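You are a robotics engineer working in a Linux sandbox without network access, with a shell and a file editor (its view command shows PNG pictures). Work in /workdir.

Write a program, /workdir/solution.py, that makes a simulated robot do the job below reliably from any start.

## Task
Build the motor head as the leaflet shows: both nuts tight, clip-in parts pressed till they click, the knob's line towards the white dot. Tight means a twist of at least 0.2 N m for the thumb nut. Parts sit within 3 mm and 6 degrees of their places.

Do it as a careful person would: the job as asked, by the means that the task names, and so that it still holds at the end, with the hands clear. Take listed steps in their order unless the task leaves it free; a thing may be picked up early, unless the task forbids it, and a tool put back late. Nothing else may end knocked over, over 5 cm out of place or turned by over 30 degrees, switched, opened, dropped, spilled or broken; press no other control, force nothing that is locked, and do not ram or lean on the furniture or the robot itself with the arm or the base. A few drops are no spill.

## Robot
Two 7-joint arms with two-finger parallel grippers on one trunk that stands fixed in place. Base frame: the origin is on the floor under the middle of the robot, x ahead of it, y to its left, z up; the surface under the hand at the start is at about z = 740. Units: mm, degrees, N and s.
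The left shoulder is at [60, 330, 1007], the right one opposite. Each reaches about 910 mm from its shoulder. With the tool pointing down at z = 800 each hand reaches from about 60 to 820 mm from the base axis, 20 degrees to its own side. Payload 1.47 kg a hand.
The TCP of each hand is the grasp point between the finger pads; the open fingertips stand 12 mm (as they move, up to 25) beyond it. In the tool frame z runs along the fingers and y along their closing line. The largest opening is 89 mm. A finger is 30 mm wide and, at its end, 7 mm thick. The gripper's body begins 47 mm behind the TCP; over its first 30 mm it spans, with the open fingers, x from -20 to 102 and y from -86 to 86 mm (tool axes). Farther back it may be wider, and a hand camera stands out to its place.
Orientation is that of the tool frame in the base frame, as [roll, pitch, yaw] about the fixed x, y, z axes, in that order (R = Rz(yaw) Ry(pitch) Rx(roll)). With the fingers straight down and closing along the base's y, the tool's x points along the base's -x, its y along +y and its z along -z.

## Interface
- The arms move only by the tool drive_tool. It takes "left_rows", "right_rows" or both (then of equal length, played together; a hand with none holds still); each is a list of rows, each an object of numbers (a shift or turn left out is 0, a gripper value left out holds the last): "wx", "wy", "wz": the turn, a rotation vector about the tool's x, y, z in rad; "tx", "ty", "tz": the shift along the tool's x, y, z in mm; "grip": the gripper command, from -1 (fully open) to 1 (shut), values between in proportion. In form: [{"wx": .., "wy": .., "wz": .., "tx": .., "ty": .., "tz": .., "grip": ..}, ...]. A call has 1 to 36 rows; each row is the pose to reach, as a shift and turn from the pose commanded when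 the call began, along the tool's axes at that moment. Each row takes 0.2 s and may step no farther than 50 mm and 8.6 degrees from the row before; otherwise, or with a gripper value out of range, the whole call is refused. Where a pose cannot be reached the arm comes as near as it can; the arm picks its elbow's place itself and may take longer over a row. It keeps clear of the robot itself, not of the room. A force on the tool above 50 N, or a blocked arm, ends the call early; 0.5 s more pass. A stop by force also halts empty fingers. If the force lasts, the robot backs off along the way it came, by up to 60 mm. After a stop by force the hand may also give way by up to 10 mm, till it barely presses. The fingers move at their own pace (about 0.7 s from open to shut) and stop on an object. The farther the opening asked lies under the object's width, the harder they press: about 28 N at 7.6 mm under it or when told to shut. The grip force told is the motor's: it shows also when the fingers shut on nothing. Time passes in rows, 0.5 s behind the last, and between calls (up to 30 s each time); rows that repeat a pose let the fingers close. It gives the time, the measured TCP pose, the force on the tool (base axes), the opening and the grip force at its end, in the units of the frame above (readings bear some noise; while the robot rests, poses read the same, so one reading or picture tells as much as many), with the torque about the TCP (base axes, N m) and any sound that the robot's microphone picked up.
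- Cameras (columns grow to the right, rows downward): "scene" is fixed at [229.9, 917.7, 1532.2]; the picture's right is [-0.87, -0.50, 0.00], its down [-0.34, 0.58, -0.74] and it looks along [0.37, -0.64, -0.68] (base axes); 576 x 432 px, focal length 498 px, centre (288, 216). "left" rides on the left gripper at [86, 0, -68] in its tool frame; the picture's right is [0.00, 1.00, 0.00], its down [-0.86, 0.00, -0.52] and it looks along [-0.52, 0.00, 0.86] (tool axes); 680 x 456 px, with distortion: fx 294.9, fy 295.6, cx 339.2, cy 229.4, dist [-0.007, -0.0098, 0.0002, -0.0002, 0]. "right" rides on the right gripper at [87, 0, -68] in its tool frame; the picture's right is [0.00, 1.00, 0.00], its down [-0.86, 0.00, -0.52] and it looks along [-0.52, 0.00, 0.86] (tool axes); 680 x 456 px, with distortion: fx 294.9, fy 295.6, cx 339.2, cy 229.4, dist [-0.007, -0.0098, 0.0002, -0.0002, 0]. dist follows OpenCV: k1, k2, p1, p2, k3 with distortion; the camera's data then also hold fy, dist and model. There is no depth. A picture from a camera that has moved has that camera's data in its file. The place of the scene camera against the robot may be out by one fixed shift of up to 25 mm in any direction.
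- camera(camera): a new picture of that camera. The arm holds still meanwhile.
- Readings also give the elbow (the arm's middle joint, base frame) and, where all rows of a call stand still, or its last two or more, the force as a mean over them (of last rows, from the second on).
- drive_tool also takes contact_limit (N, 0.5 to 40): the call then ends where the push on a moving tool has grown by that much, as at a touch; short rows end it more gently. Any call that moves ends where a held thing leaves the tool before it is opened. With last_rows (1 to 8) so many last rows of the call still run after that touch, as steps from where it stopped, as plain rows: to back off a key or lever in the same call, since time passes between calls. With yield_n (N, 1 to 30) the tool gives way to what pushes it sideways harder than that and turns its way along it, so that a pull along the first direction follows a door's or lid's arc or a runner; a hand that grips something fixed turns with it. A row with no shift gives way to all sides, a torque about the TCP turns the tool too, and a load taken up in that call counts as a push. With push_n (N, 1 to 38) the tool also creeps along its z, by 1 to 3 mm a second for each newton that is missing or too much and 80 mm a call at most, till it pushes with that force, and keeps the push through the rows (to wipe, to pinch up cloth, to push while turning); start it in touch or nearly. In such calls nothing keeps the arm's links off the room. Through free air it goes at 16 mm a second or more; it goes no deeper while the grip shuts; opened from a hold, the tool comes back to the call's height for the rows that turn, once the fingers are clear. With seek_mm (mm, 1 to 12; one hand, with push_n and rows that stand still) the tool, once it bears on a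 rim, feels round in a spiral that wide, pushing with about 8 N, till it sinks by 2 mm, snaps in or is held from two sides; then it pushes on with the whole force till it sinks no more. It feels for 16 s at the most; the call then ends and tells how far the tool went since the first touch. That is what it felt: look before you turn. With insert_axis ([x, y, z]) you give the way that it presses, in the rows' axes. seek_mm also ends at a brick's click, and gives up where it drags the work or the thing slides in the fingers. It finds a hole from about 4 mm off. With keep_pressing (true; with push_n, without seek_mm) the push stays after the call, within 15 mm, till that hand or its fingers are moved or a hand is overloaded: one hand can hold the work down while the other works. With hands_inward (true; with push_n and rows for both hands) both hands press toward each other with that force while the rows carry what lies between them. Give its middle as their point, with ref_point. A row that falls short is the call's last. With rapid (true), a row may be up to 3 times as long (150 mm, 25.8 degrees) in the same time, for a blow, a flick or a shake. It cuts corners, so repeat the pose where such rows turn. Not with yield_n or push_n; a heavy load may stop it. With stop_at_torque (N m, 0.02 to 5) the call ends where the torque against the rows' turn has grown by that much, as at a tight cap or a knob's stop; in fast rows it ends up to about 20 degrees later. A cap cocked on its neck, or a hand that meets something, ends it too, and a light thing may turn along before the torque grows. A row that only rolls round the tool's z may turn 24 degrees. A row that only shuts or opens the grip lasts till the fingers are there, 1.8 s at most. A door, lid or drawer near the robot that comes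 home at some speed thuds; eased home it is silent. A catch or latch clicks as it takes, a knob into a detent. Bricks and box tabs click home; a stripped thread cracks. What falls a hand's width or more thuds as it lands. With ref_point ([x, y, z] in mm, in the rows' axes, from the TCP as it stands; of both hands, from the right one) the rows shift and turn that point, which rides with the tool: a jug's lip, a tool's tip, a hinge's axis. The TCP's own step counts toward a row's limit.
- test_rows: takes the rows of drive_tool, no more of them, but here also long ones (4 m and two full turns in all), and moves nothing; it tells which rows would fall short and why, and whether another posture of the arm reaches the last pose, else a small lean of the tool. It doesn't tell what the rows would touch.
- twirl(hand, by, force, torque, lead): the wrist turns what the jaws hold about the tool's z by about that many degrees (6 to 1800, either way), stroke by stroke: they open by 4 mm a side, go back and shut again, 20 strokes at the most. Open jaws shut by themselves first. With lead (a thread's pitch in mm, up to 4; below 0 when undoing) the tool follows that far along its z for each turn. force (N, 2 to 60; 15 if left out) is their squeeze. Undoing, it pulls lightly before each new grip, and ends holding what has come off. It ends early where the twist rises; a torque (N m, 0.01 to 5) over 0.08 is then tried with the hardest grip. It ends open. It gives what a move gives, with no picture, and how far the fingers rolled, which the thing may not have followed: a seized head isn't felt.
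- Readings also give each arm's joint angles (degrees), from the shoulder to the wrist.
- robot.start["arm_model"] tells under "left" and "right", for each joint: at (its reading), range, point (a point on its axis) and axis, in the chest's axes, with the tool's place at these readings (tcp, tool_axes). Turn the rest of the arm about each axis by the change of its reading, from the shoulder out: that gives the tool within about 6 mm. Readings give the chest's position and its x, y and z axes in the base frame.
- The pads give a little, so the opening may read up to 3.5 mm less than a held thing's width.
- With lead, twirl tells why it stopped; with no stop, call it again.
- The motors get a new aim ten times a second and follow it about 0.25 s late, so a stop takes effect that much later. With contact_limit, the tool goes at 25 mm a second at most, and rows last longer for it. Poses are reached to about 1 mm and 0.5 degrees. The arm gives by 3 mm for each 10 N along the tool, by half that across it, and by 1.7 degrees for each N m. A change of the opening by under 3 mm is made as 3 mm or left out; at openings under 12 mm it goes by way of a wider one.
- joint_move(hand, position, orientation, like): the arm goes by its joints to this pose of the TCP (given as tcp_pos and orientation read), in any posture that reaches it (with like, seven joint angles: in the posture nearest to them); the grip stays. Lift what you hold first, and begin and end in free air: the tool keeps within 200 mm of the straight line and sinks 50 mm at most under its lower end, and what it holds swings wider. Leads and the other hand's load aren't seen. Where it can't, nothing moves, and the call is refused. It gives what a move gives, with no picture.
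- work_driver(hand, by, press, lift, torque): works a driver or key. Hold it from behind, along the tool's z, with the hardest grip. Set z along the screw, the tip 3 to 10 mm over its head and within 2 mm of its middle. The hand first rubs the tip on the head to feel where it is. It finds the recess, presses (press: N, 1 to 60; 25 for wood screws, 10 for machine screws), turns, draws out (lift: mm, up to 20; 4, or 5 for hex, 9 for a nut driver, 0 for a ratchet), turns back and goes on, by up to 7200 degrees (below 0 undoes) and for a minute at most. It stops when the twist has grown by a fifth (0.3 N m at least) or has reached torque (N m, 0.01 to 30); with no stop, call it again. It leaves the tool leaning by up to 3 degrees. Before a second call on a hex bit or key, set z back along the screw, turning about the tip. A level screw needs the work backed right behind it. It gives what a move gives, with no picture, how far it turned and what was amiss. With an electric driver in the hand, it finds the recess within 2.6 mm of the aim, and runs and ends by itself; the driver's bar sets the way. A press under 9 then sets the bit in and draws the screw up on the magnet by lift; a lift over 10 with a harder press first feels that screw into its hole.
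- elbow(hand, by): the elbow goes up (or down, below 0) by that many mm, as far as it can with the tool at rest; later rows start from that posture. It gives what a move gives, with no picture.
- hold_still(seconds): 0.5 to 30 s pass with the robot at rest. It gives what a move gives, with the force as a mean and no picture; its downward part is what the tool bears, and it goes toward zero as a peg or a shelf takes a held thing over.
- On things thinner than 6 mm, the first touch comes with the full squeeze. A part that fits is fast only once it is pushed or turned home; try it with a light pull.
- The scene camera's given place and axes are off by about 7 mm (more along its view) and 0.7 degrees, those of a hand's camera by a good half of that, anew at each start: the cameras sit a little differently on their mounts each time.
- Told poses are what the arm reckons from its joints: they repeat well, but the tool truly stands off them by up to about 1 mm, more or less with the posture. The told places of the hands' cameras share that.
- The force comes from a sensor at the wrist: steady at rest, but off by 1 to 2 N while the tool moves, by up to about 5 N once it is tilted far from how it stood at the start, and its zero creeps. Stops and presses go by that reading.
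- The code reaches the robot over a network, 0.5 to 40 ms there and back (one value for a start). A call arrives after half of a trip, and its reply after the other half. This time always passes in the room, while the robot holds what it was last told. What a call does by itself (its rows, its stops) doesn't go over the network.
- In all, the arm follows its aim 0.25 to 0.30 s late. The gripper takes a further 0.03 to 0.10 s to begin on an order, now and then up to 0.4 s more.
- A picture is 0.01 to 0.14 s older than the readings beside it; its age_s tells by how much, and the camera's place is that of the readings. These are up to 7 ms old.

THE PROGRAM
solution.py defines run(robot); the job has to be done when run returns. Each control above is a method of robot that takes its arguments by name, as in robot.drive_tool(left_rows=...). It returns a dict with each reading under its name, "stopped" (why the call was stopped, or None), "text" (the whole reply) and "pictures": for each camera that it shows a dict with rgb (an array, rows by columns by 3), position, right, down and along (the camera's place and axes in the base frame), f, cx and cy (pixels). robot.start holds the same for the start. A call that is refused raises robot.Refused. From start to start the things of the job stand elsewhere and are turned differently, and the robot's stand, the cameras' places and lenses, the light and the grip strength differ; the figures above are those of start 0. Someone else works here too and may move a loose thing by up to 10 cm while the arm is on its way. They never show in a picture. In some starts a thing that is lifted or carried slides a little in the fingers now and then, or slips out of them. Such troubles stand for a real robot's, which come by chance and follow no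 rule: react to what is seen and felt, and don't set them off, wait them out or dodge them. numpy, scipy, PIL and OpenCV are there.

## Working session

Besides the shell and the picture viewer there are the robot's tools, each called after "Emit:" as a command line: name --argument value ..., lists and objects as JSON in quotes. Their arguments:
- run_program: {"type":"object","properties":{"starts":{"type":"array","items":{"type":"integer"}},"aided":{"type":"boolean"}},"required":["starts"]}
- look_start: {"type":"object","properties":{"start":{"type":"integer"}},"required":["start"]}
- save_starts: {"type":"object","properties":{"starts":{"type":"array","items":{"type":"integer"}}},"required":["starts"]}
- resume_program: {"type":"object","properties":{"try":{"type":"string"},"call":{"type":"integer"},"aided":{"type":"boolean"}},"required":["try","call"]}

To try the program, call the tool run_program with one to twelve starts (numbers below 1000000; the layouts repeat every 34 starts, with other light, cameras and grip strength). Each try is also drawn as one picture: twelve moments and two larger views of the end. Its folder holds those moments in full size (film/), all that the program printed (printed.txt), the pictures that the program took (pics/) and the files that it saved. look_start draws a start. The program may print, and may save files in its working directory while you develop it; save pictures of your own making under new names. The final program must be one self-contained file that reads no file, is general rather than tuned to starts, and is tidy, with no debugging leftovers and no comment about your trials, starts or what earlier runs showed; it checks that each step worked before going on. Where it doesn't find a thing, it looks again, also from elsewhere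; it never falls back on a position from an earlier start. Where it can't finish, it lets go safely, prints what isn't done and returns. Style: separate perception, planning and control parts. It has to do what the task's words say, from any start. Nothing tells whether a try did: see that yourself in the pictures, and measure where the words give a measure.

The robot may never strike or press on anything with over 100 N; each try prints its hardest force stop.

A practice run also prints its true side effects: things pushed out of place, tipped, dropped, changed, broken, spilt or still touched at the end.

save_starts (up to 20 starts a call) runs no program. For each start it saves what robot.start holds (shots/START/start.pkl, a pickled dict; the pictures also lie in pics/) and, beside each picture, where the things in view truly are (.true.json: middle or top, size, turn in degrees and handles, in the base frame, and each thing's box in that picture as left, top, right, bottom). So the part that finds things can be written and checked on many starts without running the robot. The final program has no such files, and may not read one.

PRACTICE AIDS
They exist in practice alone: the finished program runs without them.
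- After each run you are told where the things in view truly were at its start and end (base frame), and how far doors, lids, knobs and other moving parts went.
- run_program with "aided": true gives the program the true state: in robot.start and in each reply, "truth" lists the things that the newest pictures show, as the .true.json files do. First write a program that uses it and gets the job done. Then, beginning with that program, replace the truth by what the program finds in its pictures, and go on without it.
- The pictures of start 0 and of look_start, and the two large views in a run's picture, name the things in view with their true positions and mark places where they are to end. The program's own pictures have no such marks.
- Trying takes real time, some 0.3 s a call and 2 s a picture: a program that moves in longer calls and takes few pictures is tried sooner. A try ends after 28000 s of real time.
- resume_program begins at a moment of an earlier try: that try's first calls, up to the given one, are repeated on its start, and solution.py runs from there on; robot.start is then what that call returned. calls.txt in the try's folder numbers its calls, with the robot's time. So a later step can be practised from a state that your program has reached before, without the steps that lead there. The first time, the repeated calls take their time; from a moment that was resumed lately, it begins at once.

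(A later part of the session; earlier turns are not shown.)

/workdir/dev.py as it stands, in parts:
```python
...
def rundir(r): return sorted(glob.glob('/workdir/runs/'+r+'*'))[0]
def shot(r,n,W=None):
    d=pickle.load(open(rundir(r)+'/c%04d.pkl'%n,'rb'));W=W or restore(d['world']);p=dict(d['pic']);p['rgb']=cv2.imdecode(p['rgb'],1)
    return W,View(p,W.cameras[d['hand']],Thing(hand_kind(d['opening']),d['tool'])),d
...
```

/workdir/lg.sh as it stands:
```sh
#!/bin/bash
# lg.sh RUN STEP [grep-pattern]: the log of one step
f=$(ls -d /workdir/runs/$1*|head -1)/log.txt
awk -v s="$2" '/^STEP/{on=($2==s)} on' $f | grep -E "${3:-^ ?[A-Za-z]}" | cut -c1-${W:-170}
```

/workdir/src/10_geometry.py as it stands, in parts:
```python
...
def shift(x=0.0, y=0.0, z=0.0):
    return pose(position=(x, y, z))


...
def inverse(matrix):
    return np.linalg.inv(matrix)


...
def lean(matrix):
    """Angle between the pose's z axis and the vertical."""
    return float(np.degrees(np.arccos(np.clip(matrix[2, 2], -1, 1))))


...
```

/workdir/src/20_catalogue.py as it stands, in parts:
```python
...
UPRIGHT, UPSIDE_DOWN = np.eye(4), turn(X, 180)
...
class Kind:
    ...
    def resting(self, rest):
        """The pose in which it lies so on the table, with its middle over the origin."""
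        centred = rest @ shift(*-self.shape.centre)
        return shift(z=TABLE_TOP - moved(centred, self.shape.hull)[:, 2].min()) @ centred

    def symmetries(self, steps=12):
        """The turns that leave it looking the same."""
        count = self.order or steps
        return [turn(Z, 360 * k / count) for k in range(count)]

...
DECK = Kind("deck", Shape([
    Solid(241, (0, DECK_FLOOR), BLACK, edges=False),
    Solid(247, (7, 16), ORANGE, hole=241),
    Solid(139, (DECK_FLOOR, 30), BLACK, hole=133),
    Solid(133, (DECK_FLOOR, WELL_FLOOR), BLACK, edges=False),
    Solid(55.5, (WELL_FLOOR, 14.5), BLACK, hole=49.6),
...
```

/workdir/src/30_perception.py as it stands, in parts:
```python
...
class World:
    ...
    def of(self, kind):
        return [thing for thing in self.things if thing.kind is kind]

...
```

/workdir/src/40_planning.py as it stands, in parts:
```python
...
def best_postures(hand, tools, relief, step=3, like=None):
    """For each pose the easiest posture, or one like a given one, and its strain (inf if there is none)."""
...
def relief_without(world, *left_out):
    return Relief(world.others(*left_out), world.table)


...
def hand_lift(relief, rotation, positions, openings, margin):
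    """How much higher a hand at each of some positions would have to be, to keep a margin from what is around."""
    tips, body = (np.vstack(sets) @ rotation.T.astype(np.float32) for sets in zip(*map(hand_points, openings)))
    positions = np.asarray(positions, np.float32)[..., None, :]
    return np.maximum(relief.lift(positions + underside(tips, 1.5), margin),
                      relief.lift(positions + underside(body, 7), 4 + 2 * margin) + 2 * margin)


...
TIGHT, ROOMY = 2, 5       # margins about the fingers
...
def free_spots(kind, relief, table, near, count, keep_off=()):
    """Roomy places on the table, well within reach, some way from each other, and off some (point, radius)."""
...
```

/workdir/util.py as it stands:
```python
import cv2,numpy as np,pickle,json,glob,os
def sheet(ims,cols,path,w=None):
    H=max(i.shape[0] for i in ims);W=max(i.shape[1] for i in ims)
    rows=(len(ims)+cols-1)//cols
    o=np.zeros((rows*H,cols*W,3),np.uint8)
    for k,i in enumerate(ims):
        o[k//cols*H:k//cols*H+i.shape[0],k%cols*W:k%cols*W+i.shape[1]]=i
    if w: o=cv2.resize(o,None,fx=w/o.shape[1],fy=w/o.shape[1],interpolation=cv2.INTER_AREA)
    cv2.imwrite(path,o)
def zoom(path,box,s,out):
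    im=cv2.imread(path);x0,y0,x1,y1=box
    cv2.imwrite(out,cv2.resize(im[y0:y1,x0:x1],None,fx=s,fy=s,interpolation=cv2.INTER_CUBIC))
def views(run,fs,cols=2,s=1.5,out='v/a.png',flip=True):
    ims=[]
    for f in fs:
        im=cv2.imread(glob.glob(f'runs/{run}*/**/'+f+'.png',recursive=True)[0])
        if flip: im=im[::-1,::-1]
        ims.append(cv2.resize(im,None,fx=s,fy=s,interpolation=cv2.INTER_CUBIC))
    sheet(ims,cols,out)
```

View /workdir/v/a.png

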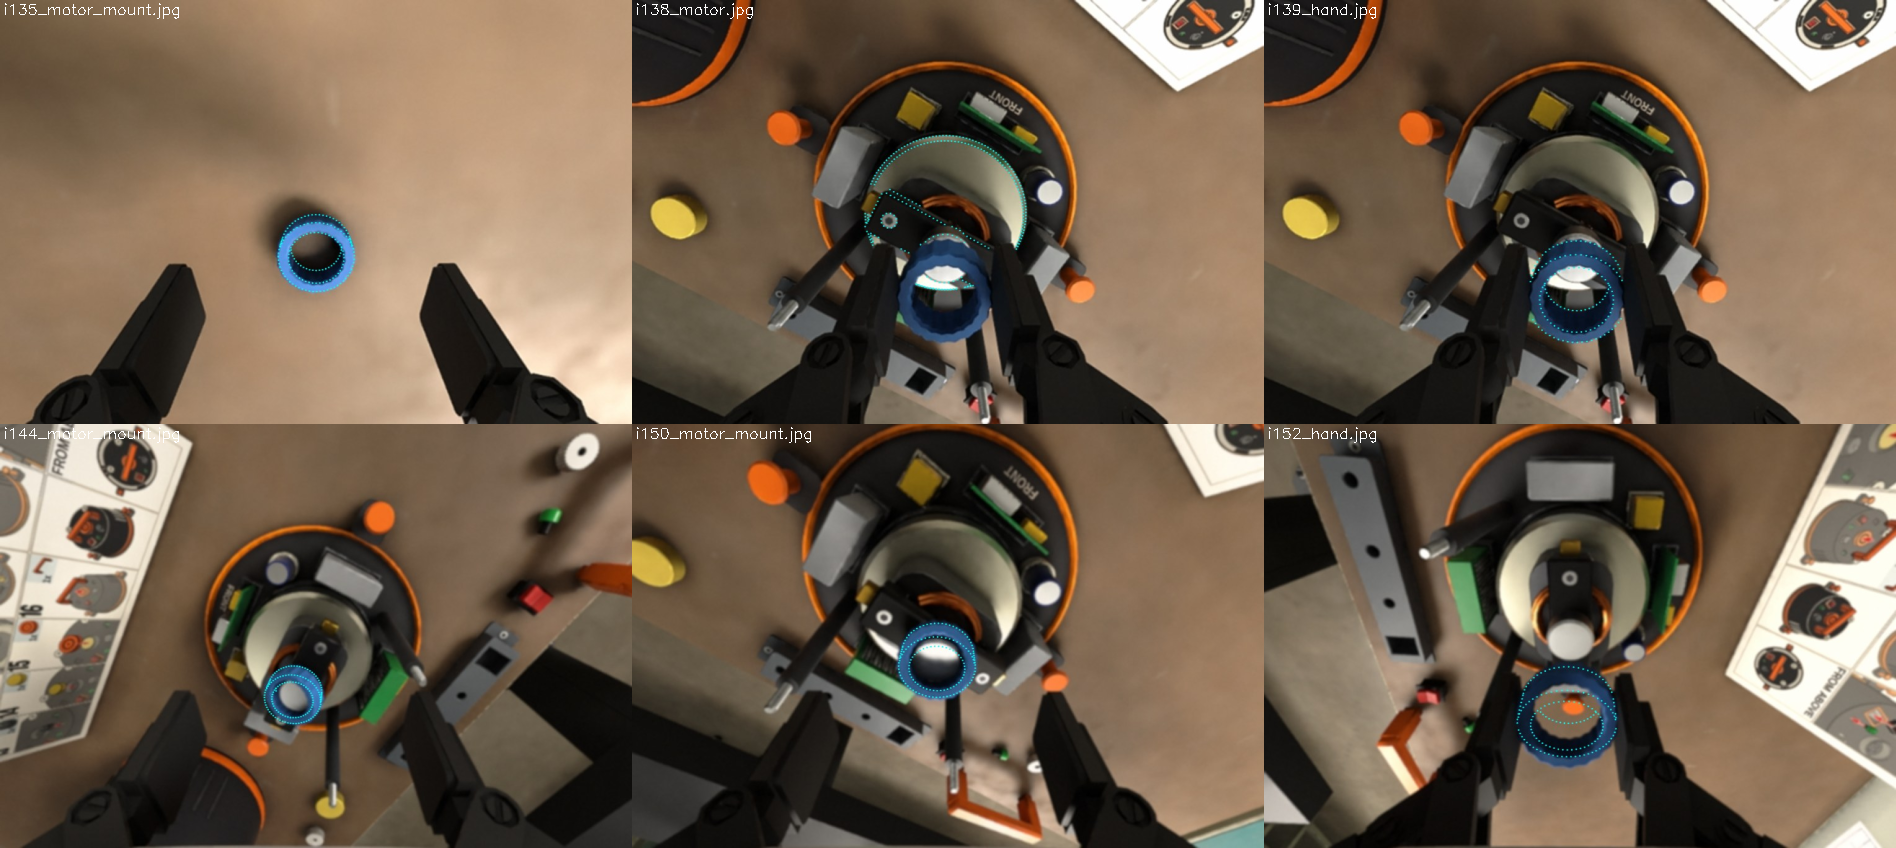

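```bash
cd /workdir && for f in runs/02[1-6]_*/log.txt; do grep -q "^STEP 10" $f || continue; echo "== $f"; awk '/^STEP/{on=($2==10)} on' $f | awk '/^TRANSFER/{n=0;print substr($0,1,90)} /grip=/{n++} {if ($0~/^  #/ && $0!~/camera/ && n>=2 && n<=4) {match($0,/ w[0-9.]+/); w=substr($0,RSTART+2,RLENGTH-2); g=""; if (match($0,/grip=[-0-9.]+/)) g="[" 44.4*(1-substr($0,RSTART+5,RLENGTH-5)) "]"; if (w!=lw||g!="") printf "%s%s ",g,w; lw=w}} /peck/{match($0,/ +[-0-9.]+ *\] gap/); printf "p%s ",substr($0,RSTART+1,RLENGTH-6)} /lowered|SETBACK/{print substr($0,1,50)}' | cut -c1-260; done 2>/dev/null | head -70
```

```text
== runs/021_start36/log.txt
TRANSFER motor mount [473.07  92.57 747.5 ] lean 0 left cost2 tilt 0>0 w42 gap0.0 seat
[51.948]51.9 [34.188]37.2 p [51.948]52.5 
== runs/021_start38/log.txt
TRANSFER motor mount [ 549.16 -229.25  747.5 ] lean 0 left cost5 tilt 15>15 w42 gap0.0 sea
[51.948]52.0 [34.188]36.4 p 36.0 41.6 p 42.4 p [51.948]52.0 
== runs/023_start36/log.txt
TRANSFER motor mount [473.45  92.68 747.5 ] lean 0 left tilt 0>0 w42 to motor
[51.948]51.6 [39.96]40.5 42.0 SETBACK the motor mount slipped out of the fingers
42.3 [88.8]88.8 TRANSFER motor mount [654.12 228.71 868.7 ] lean 164 left tilt 3>15 w42 to motor
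[39.96]42.9 42.3 p 7.08  lowered motor mount -0.42
[51.948]51.9 [31.08]31.2 30.9 31.2 31.5 32.4 33.6 33.9 31.2 SETBACK the left arm was stopped: stopped in row 8
30.9 31.2 TRANSFER motor mount [656.46 226.22 870.55] lean 14 left tilt 1>15 w42 to motor
[39.96]42.3 p-2.17  lowered motor mount -2.17
[51.948]51.9 [31.08]31.2 
== runs/023_start38/log.txt
TRANSFER motor mount [ 548.82 -229.19  747.5 ] lean 0 left tilt 15>15 w42 to motor
[51.948]51.6 [39.96]40.4 42.4 p-2.9   lowered motor mount -2.9
[51.948]52.0 
== runs/026_start34/log.txt
TRANSFER motor mount [ 644.22 -263.4   747.5 ] lean 0 right tilt 15>15 w42 to motor
[51.948]51.6 [39.072]39.6 p12.1  p11.6  p10.6  p 9.6  41.6  lowered motor mount 4.2
[51.948]52.0 
== runs/026_start35/log.txt
TRANSFER motor mount [ 691.68 -364.9   747.5 ] lean 0 right tilt 15>15 w42 to motor
[51.948]51.8 [39.072]40.3 p12.2  39.7 p11.6  p11.9  p12.   p12.2  p12.2  p11.1  p12.5  p12.3  43.2 p  8.1  44.2  lowered motor mount 7.1
[51.948]51.8 SETBACK the motor mount isn't seated call 707
TRANSFER motor mount [668.5   92.16 871.72] lean 0 left tilt 0>0 w42 to motor
[39.072]42.9 SETBACK the motor mount has slid in the fingers ca
SETBACK there is no place to put the motor mount d
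SETBACK there is no place to put the motor mount d
SETBACK there is no place to put the motor mount d
SETBACK there is no place to put the motor mount d
SETBACK there is no place to put the motor mount d
SETBACK there is no place to put the motor mount d
SETBACK there is no place to put the motor mount d
SETBACK there is no place to put the motor mount d
SETBACK there is no place to put the motor mount d
SETBACK there is no place to put the motor mount d
SETBACK there is no place to put the motor mount d
SETBACK there is no place to put the motor mount d
SETBACK there is no place to put the motor mount d
SETBACK there is no place to put the motor mount d
SETBACK there is no place to put the motor mount d
SETBACK there is no place to put the motor mount d
== runs/026_start51/log.txt
TRANSFER motor mount [ 644.74 -235.03  747.5 ] lean 0 left tilt 30>30 w42 to motor
[51.948]51.9 [39.072]40.2 43.3 p-1.4   lowered motor mount -1.4
[51.948]52.3 
== runs/026_start57/log.txt
TRANSFER motor mount [507.83 115.71 747.5 ] lean 0 left tilt 0>0 w42 to motor
[51.948]51.8 [39.072]40.3 p12.5  40.0 p11.8  p11.5  p13.2  42.9 p10.8  43.2 p 9.4  42.9  lowered motor mount -1.6
[51.948]51.8 52.5 
```

```bash
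cd /workdir && for r in 023_start38 026_start51 023_start36; do W=125 ./lg.sh $r 10 "  #" | grep -v camera | awk '/grip=0.1/{p=1} p' | head -7; echo; done; grep -n "grip=0.12" runs/026_start35/log.txt | head -1 | cut -c1-100; grep -c . runs/026_start35/calls.txt
```

```text
  #566 1130s l drive 2r grip=0.10  p[ 553.1 -232.4  769.1] F[-0.6 -0.3 -0.5] w40.4  stops so far: 1, the hardest at 50 N
  #567 1132s l drive 5r tx=5.18 tz=-19.32  p[ 552.8 -232.1  788.8] F[-0.3  0.3 -1.4] w40.4  stops so far: 1, the hardest at 5
  #568 1134s l drive 9r tx=41.86 ty=-0.16 tz=-155.81  p[ 552.1 -232.4  950.1] F[-0.1  0.2 -0.8] w40.4  stops so far: 1, the h
  #569 1138s l joint dq2 p[590.1 285.9 949.7] F[ 0.5 -0.4 -1.2] w40.4  stops so far: 1, the hardest at 50 N
  #572 1140s l drive 6r tx=-4.42 ty=-0.08 tz=21.59 contact_limit=6 p[590.  287.4 927.7] F[-0.1 -0.3 -1. ] w40.4  stops so far
  #575 1141s l drive 2r tx=-1.31 ty=-0.13 tz=4.82  p[589.8 287.  923. ] F[ 0.3 -0.3 -0.8] w40.4  stops so far: 1, the hardest
  #576 1143s l drive 6r tx=-3.62 tz=13.52 contact_limit=4 p[590.  287.  908.8] F[ 0.2 -0.5 -0.9] w40.4  stops so far: 1, the 

  #681 1404s l drive 2r grip=0.12  p[ 646.8 -234.   771.6] F[ 0.3 -0.2  0.9] w40.2  
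  #682 1406s l drive 5r tx=10.00 tz=-17.32  p[ 646.9 -234.1  790.3] F[-0.4 -0.2  0.4] w40.2  
  #683 1408s l drive 9r tx=80.82 ty=-0.14 tz=-139.70  p[ 647.  -234.6  951.6] F[-0.2 -0.1  0.5] w40.2  
  #684 1411s l joint dq2 p[679.2  11.9 965. ] F[-0.5 -0.5  0.7] w40.2  
  #685 1413s l joint dq2 p[654.5 230.9 952.8] F[ 0.4 -1.   0.2] w40.2  
  #688 1415s l drive 7r tx=-13.84 ty=-0.04 tz=21.46 contact_limit=6 p[655.5 231.3 927.3] F[-0.2 -0.6  0.4] w40.2  
  #691 1416s l drive 2r tx=-1.93 ty=-0.37 tz=4.66  p[654.8 230.7 922.4] F[-0.1 -1.   0.5] w40.2  

  #631 1278s l drive 2r grip=0.10  p[472.   91.3 765.6] F[-0.7  0.2  0.6] w40.5  
  #632 1280s l drive 5r tz=-20.00  p[471.9  91.4 785.4] F[-0.4  0.1  0. ] w40.5  
  #633 1282s l drive 9r tx=0.39 ty=0.43 tz=-161.04  p[471.5  91.1 947.1] F[-0.2  0.   0. ] w40.5  
  #634 1285s l joint dq1 p[656.5 227.7 947.1] F[-0.4  0.   0. ] w40.5  
  #637 1288s l drive 6r tx=-0.11 ty=0.72 tz=22.50 contact_limit=6 p[655.6 228.2 924.7] F[-0.1  0.   0. ] w40.5  
  #640 1289s l drive 2r tx=-0.06 ty=0.35 tz=5.00  p[654.9 228.5 919.3] F[-0.3  0.2  0.3] w40.5  
  #641 1291s l drive 6r tz=14.00 contact_limit=4 p[655.1 228.6 905.2] F[-0.2  0.   0.1] w40.5  

904:  #654 1318s r drive 2r grip=0.12  p[ 696.1 -365.6  768.9] F[-0.7 -0.8  0.4] w40.3  
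766
```

```bash
cd /workdir && cat > /tmp/np.py <<'E'
from dev import *
n=int(sorted(glob.glob(rundir('026_start35')+'/c0*.pkl'))[-1][-8:-4]);W,v,d=shot('026_start35',n)
part=W.things[d['held']];print(part.kind.name,part.centre,lean(part.pose),d['hand'])
relief=relief_without(W,part);grasp=inverse(part.pose)@d['tool'];print(grasp)
spots=free_spots(part.kind,relief,W.table,part.centre,6,[(x.centre,190) for x in W.of(DECK)]);print(np.array(spots))
usual=[part.kind.resting(UPRIGHT)@s for s in part.kind.symmetries(24)]
for spot in spots:
    tools=np.array([shift(*spot[:2])@w@grasp for w in usual])
    print(spot,np.isfinite(best_postures('left',tools,relief)[1]).sum(),min(hand_lift(relief,t[:3,:3],t[:3,3],(42,52),TIGHT) for t in tools))
E
./py /tmp/np.py
```

```text
motor mount [666.53  92.02 931.72] 0.0 left
[[ 0.87 -0.5   0.    0.33]
 [-0.5  -0.87  0.   -0.19]
 [ 0.    0.   -1.   20.18]
 [ 0.    0.    0.    1.  ]]
[[ 530.  635.  740.]
 [ 645. -180.  740.]
 [ 600.  615.  740.]
 [ 565. -280.  740.]
 [ 575.  315.  740.]
 [ 485.  235.  740.]]
[530. 635. 740.] 24 3.4576416
[ 645. -180.  740.] 0 3.4576416
[600. 615. 740.] 24 3.4576416
[ 565. -280.  740.] 0 3.4576416
[575. 315. 740.] 24 32.822693
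[485. 235. 740.] 24 3.4576416
```

```bash
cd /workdir && ls && wc -l src/*
```

```text
base.py
build.py
cal.pkl
dev.py
devtail.py
ed.py
exp1.py
exp2.py
exp3.py
exp4.py
exph.py
fit12.pkl
kin.py
lg.sh
m.py
meas.py
mfit.py
pics
py
runs
shots
show.sh
sm.py
solution.py
src
src_ctx4
start0
sweep.py
t_plan.py
t_survey.py
t_why.py
util.py
v
worlds
worlds_old
   289 src/10_geometry.py
   298 src/20_catalogue.py
   693 src/30_perception.py
   668 src/40_planning.py
   240 src/50_control.py
   431 src/60_job.py
  2619 total
```

```bash
cd /workdir && cat src/60_job*
```

```text
# ======================================================================================
# The job
# ======================================================================================

# Where each camera stands for the first look round, where on the table it looks, and the bearing of the picture's top.
SURVEY = {
    "left": (((430, 120, 1060), (600, 180), -140), ((620, 0, 1120), (620, 60), -100), ((610, 180, 1130), (620, 180), 0),
             ((760, 430, 1110), (720, 430), 0), ((600, 680, 1110), (620, 620), 40), ((640, 400, 1120), (620, 330), 90),
             ((440, 500, 1100), (540, 500), 120)),
    "right": (((430, -200, 1060), (600, -150), 130), ((640, -20, 1120), (620, -60), 90), ((600, -100, 1130), (600, -60), 0),
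              ((760, -230, 1110), (760, -230), 0), ((620, -400, 1110), (640, -330), -70),
              ((440, -330, 1100), (540, -300), -110)),
}

ATTEMPTS = 9       # at each step
MOVES = 8          # of parts in one attempt
FEELS = 22         # for a part's place
SEATED = 1.8       # how far above its seat a part may be felt
NUT_TORQUE = 0.35  # N m
NEARBY = 110       # how far about a place a look at it shows things well


class Job:
    """Works through the leaflet."""

    def __init__(self, robot):
        self.world, readings = World(), dict(robot.start)
        self.arms = {hand: Arm(robot, hand, readings, self.world) for hand in HANDS}
        self.arm, self.transfer = self.arms["left"], None
        self.doubts, self.bad_spots, self.dragged, self.stirred = collections.Counter(), [], np.zeros(3), True

    def use(self, hand):
        """Gives an arm the table to itself, and parks the other; with no hand, both."""
        for other in self.arms.values():
            if other.hand != hand and distance(other.tool, parking_pose(other.hand)) > 20:
                other.rise()
                other.travel(parking_pose(other.hand))
        self.arm = self.arms.get(hand, self.arm)
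        return self.arm

    @property
    def clicked(self):
        """Whether a click has been heard in this step."""
        return any(arm.clicks for arm in self.arms.values())

    def doubt(self, reason, place=None, times=2):
        """Raises a setback on a sign that may be false, but only the first few times in a step."""
        self.doubts[reason] += 1
        if self.doubts[reason] <= times:
            raise Setback(reason, place)

    # ---- Looking ----

    def look_round(self):
        views = []
        for hand, stations in SURVEY.items():
            arm = self.use(hand)
            arm.grip(OPEN)
            arm.rise()
            for eye, target, bearing in stations:
                arm.travel(looking_pose(eye, (*target, TABLE_TOP), bearing))
                views.append(arm.look())
        return views

    def survey(self):
        self.world.survey(self.look_round())

    def inspect(self, place, wanted=()):
        """Looks at a place from three sides, and brings what is known of it up to date."""
        world, point = self.world, np.array([*place[:2], TABLE_TOP])
        arm, views = self.use(nearest_hand(point)), []
        arm.grip(OPEN)
        for side in 50 * sum(self.doubts.values()) + np.arange(0, 360, 120):
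            tool = viewpoint(arm.hand, point, side, arm.relief(), arm.joints)
            if tool is not None:
                arm.travel(tool)
                views.append(arm.look())
        world.review(views)
        for kind in {*wanted, *(thing.kind for thing in world.lost if apart(thing.centre, point) < NEARBY)}:
            if views and kind.grips and kind in world.missing():
                world.refind(kind, views, point)

    def seek(self, kind):
        """The loose parts of a kind, or the deck. If none is known, it is looked for all over and on top of things."""
        def known():
            return [thing for thing in self.world.of(kind) if thing not in self.world.seats]
        if not known():
            self.world.review(self.look_round())
        for thing in [thing for large in (DECK, COVER, MOTOR, RACK) for thing in self.world.of(large)]:
            if not known():
                self.inspect(thing.centre, [kind])
        if not known():
            raise Setback(f"the {kind.name} wasn't found")
        return known()

    def watch(self, thing, view):
        """Brings a thing's pose up to date by a picture; gives how far it was off."""
        known = thing.centre
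        if not self.world.track(thing, [view]):
            raise Setback(f"the {thing.kind.name} isn't where it was", known)
        return apart(thing.centre, known)

    def check_hold(self, view):
        """Makes sure by a picture that the part lies in the fingers as it did."""
        arm, part = self.arm, self.arm.part
        found = self.world.seen_in_hand(part, view)
        change = outline_change(view, part, found.thing)
        trace("hold", self, found, change)
        if found.support > 0.55 and part.kind in (COVER, MOTOR, GASKET) and change < 3:
            part.pose, arm.part_in_hand = found.thing.pose, inverse(arm.tool) @ found.thing.pose
        elif found.support > 0.5 and change > 1.9 or abs(arm.width - arm.held_width) > 3:
            self.doubt(f"the {part.kind.name} has slid in the fingers", times=3)

    # ---- Handling ----

    def reach(self, transfer):
        """Brings the open fingers round a part; gives the tool's pose there, or None if the part lies otherwise."""
        arm, part = self.use(transfer.hand), transfer.part
        grasp = inverse(part.pose) @ transfer.take

        def as_planned():
            return distance(part.pose @ grasp, transfer.take) < 6 and angle_between(part.pose @ grasp, transfer.take) < 8
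        arm.grip(OPEN)
        way, view = arm.hover(transfer.take), arm.look()
        for thing in self.world.gone(view):
            self.doubt(f"the {thing.kind.name} has been moved", thing.centre)
        self.watch(part, view)
        if not as_planned():
            return None
        tool = part.pose @ grasp
        height = max(40, hand_lift(relief_without(self.world), tool[:3, :3], tool[:3, 3], (OPEN,), ROOMY) + 10)
        arm.descend(way, shift(z=height) @ tool)
        if self.watch(part, arm.look()) > 3.5:
            self.doubt(f"the {part.kind.name} isn't lying as it seemed to", part.centre, 1)
        if not as_planned():
            arm.rise()
            return None
        tool = part.pose @ grasp
        arm.grip(transfer.grip.openings[1])
        arm.settle(shift(z=height) @ tool)
        if arm.feel(shift(z=4) @ tool, 5, step=5) or arm.feel(tool, 5) and distance(arm.tool, tool) > 2:
            raise Setback(f"the hand met something on its way to the {part.kind.name}", part.centre)
        return tool

    def put_down(self, place):
        """Sets the held part down on the table."""
        arm, part = self.arm, self.arm.part
        tool = place @ inverse(arm.part_in_hand)
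        self.bad_spots.append((moved(place, part.kind.shape.centre), 50))
        early = 24 + 10 * self.doubts["any"]
        arm.descend(arm.hover(tool), shift(z=early) @ tool)
        arm.feel(shift(z=5) @ tool, 3, step=3) or arm.feel(shift(z=-12) @ tool, 3)
        if arm.tool[2, 3] > tool[2, 3] + 4:
            arm.feel(tool, 7)
        off = abs(arm.tool[2, 3] - tool[2, 3])
        trace("set down", arm.tool[2, 3] - tool[2, 3])
        self.bad_spots.pop()
        arm.part, part.pose = None, place
        arm.leave(self.transfer.grip)
        if off > 4:
            self.doubt(f"the {part.kind.name} didn't come down as it was held", part.centre)

    def line_up(self, base, seat):
        """Brings the held part over its seat by what the camera shows; gives the tool's pose for the part's seat."""
        arm, kind = self.arm, self.arm.part.kind

        def seated():
            return base.pose @ seat @ inverse(arm.part_in_hand)

        def check():
            view = arm.look()
            if kind is not COVER and self.watch(base, view) > 8:
                self.doubt(f"the {base.kind.name} has been moved", base.centre)
            self.check_hold(view)
        way = arm.hover(seated())
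        check()
        arm.descend(way, shift(z=kind.entry + 25) @ seated())
        check()
        return seated()

    def insert(self, base, seat):
        """Feels for the way into the held part's seat, and lowers it as far as the hand has room."""
        arm, kind = self.arm, self.arm.part.kind
        tool = self.line_up(base, seat)
        gap = max(hand_lift(arm.relief(), tool[:3, :3], tool[:3, 3], self.transfer.grip.openings, TIGHT) + 1.2, 0)
        if gap > kind.entry - 3:
            raise Setback(f"the {kind.name} lies badly in the fingers")
        bottom, inside, misses = gap or -3, max(kind.entry - 3.5, gap + 0.5), []

        def height():
            return arm.tool[2, 3] - tool[2, 3]
        arm.settle(shift(z=kind.entry + 20) @ tool)
        if arm.feel(shift(z=kind.entry + 6) @ tool, kind.touch, step=3):
            raise Setback(f"the {kind.name} met something above its place")
        for _ in range(FEELS):
            aim = shift(*next_offset(misses)) @ tool
            if misses:
                arm.move(shift(z=3) @ arm.aim, shift(z=misses[-1][1] + 3) @ aim, step=3)
            arm.feel(shift(z=bottom) @ aim, kind.touch)
            offset = arm.tool[:3, 3] - tool[:3, 3]
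            trace("peck", kind.name, aim, tool, offset, gap)
            shove = 36 if kind.tight else 10 if kind.clips and len(misses) > 3 else 0
            if shove and offset[2] >= inside and promising(kind, offset[2], misses):
                arm.press(shove, lambda: height() < inside - 1.5)
                trace("shoved", height())
            if height() < inside:
                break
            misses.append(((offset + aim[:3, 3] - tool[:3, 3]) * (0.5, 0.5, 0), offset[2]))
        else:
            raise Setback(f"the {kind.name} didn't go into its place")
        if height() > gap + 1:
            arm.feel(shift(z=bottom - 3 - height()) @ arm.aim, 3 * kind.touch)
        trace("lowered", kind.name, height())
        if kind.tight and offset[2] < 2 and not self.clicked:
            arm.turn_over()
            raise Setback(f"the {kind.name} is upside down")

    def carry_out(self, transfer):
        """Moves a part as planned; tells whether it did, or has only seen that the plan has to be made anew."""
        part, base = transfer.part, transfer.base
        seat = base and inverse(base.pose) @ transfer.place
        trace("transfer", transfer)
        if base and part.kind is COVER:
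            self.preview(transfer)
        tool = self.reach(transfer)
        if tool is None:
            return False
        arm, self.transfer = self.arm, transfer
        arm.take(part, transfer.grip, tool)
        arm.rise(20)
        if base is None:
            self.put_down(transfer.place)
            return True
        self.insert(base, seat)
        if part.kind is NUT:
            arm.tighten(NUT_TORQUE)
        arm.part, part.pose = None, base.pose @ seat
        arm.leave(transfer.grip)
        return True

    def preview(self, transfer):
        """Looks at a base with the empty hand, as the hand will stand there with a part that hides it."""
        arm, tool = self.use(transfer.hand), transfer.place @ inverse(transfer.part.pose) @ transfer.take
        arm.grip(OPEN)
        arm.hover(tool)
        if self.watch(transfer.base, arm.look()) > 8:
            self.doubt(f"the {transfer.base.kind.name} has been moved", transfer.base.centre)

    def drag(self, drag):
        """Pulls the deck over the table."""
        arm, deck = self.use(drag.hand), drag.deck
        hook = inverse(deck.pose) @ drag.hook
        trace("drag", drag.way)
        arm.grip(OPEN)
        way = arm.hover(drag.hook)
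        if self.watch(deck, arm.look()) > 8:
            raise Setback("the deck has been moved", deck.centre)
        arm.grip(0)
        arm.descend(way, deck.pose @ hook)
        start, along = arm.tool, unit(drag.way)
        arm.feel(shift(*drag.way + HOOK_GAP * along) @ arm.aim, 12, step=3)
        gone = along * max(dot(arm.tool[:3, 3] - start[:3, 3], along) - HOOK_GAP, 0)
        self.dragged = self.dragged + gone
        self.world.place(deck, shift(*gone) @ deck.pose)
        arm.move(shift(*-HOOK_GAP * along) @ arm.aim, step=3)
        arm.rise(20)
        self.inspect(deck.centre)

    def press_home(self, part, seat):
        """Feels with the fingertips how high a part stands, and presses it till it is down and a clip has clicked."""
        arm, kind = self.arm, part.kind
        point = moved(seat, (*kind.push_point, kind.shape.high[2]))
        relief, tool = relief_without(self.world, part), None
        for hand in sorted(HANDS, key=lambda hand: hand != arm.hand):
            tool = pressing_pose(hand, point, kind.push_opening, relief, self.arms[hand].joints)
            if tool is not None:
                arm = self.use(hand)
                break
        else:
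            raise Setback(f"the {kind.name} can't be reached to press it", point)
        arm.grip(kind.push_opening)
        near = shift(z=kind.entry + 4) @ tool
        arm.descend(arm.hover(tool), near)
        arm.settle(near)

        def height():
            return arm.tool[2, 3] - tool[2, 3]
        for last in (False, False, True):
            touched = arm.feel(shift(z=-6) @ tool, 3)
            felt = height()
            trace("felt", kind.name, felt, self.clicked)
            down = touched and -3 < felt < SEATED + 1.2 * self.clicked
            entered = touched and felt < kind.entry - (0 if kind.tight else 1.5)
            if down and (self.clicked or not kind.clips) or last or not entered:
                break
            arm.press(kind.push, lambda: self.clicked if kind.clips else height() < 0.5)
            arm.move(shift(z=3) @ arm.aim, step=3)
        if down and kind.tight:
            arm.press(24)
        arm.rise(20)
        if not down:
            part.pose = shift(z=max(felt, 0)) @ seat if touched else part.pose
            raise Setback(f"the {kind.name} isn't seated", point)
        if kind.tight and not self.clicked:
            part.pose = seat @ kind.reversal()
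            raise Setback(f"the {kind.name} is upside down", point)
        if kind.clips and not self.clicked:
            self.doubt(f"the {kind.name} hasn't clicked", point, 2)

    def check_seat(self, part, base, seat):
        """Makes sure by a picture that a part which isn't pressed lies in its place."""
        arm = self.arm
        arm.grip(OPEN)
        view = arm.look()
        if part.kind is not COVER:
            self.watch(base, view)
        self.watch(part, view)
        aside, _, angle = misfit(part, base.pose @ seat)
        trace("lies", part.kind.name, aside, angle)
        if aside > 2.4 or angle > 4.5:
            self.doubt(f"the {part.kind.name} lies off its place", part.centre, 3)

    # ---- The steps ----

    def make_room(self):
        """Brings the deck within reach, and takes parts away from where they would be boxed in."""
        deck = self.seek(DECK)[0]
        for _ in range(MOVES):
            move = next_chore(self.world, deck, self.dragged)
            if move is None:
                break
            self.drag(move) if isinstance(move, Drag) else self.carry_out(move)

    def bring(self, kind, base, seat):
        """Brings a part of a kind into a seat, unless one is there already that needs only pressing; gives the part."""
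        part = lodged(self.world, kind, base.pose @ seat)
        self.doubts["lodged"] += part is not None
        if part and (self.doubts["lodged"] % 3 or self.clicked):
            grasp = plan_grasp(self.world, part, base) if kind is NUT else None
            if grasp and self.reach(grasp) is not None:
                self.arm.tighten(NUT_TORQUE)
                self.arm.rise(25)
            return part
        for _ in range(MOVES):
            parts = [part] if part else self.seek(kind)
            transfer = next_move(self.world, parts, base, seat)
            if transfer is None:
                raise Setback(f"no way was found to move the {kind.name}", parts[0].centre)
            if self.carry_out(transfer) and transfer.base is base:
                return transfer.part
        raise Setback(f"the {kind.name} didn't come to lie as planned")

    def fit(self, kind, base_kind, seat):
        """One attempt at a step of the leaflet."""
        base = (self.world.of(base_kind) or self.seek(base_kind))[0]
        part = self.bring(kind, base, seat)
        if kind.push:
            self.press_home(part, base.pose @ seat)
        if kind in (GASKET, MOUNT, COVER, KNOB):
            self.check_seat(part, base, seat)
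        self.world.seats[part] = seat
        trace("after", part, self, base.pose @ seat)

    def empty_hand(self):
        """Takes the hand up, and puts what it holds down on the table."""
        arm = self.arm
        arm.aim = arm.tool
        arm.rise(15)
        if arm.part:
            place = plan_set_down(self.world, self.transfer, inverse(arm.part_in_hand), self.bad_spots)
            if place is None:
                raise Setback(f"there is no place to put the {arm.part.kind.name} down")
            self.put_down(place)

    def recover(self, place):
        """Empties the hand, and finds out anew where things are: about a place, and where any have been lost."""
        self.empty_hand()
        visited = []
        while self.world.table and place is not None and len(visited) < 4:
            self.inspect(place)
            visited.append(place)
            place = next((thing.centre for thing in self.world.lost
                          if all(apart(thing.centre, other) > NEARBY for other in visited)), None)

    def persist(self, action, *arguments):
        """Tries an action till it works, with a fresh look after each setback; tells whether it did work."""
        self.doubts.clear()
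        for arm in self.arms.values():
            arm.clicks = 0
        place = None
        for _ in range(ATTEMPTS):
            try:
                if place is not None:
                    self.recover(place)
                    place = None
                action(*arguments)
                return True
            except Setback as setback:
                print(f"Setback: {setback}.")
                trace("SETBACK", setback, self)
                self.doubts["any"] += 1
                self.stirred = True
                if place is None:
                    place = self.arm.tool[:3, 3] if setback.place is None else setback.place
        return False

    def withdraw(self):
        if self.arm.part:
            self.empty_hand()
        self.use(None)

    def build(self):
        """Works through the steps; gives those that aren't done."""
        steps = list(STEPS[len(self.world.seats):])
        while steps and (self.world.table or self.persist(self.survey)):
            trace("step", len(STEPS) - len(steps), self)
            if self.stirred:
                self.persist(self.make_room)
                self.stirred = False
            if not self.persist(self.fit, *steps[0]):
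                break
            steps.pop(0)
        self.persist(self.withdraw)
        return steps


def run(robot):
    left = Job(robot).build()
    print("Not done: " + ", ".join(kind.name for kind, _, _ in left) + "." if left else "The motor head is built.")
```

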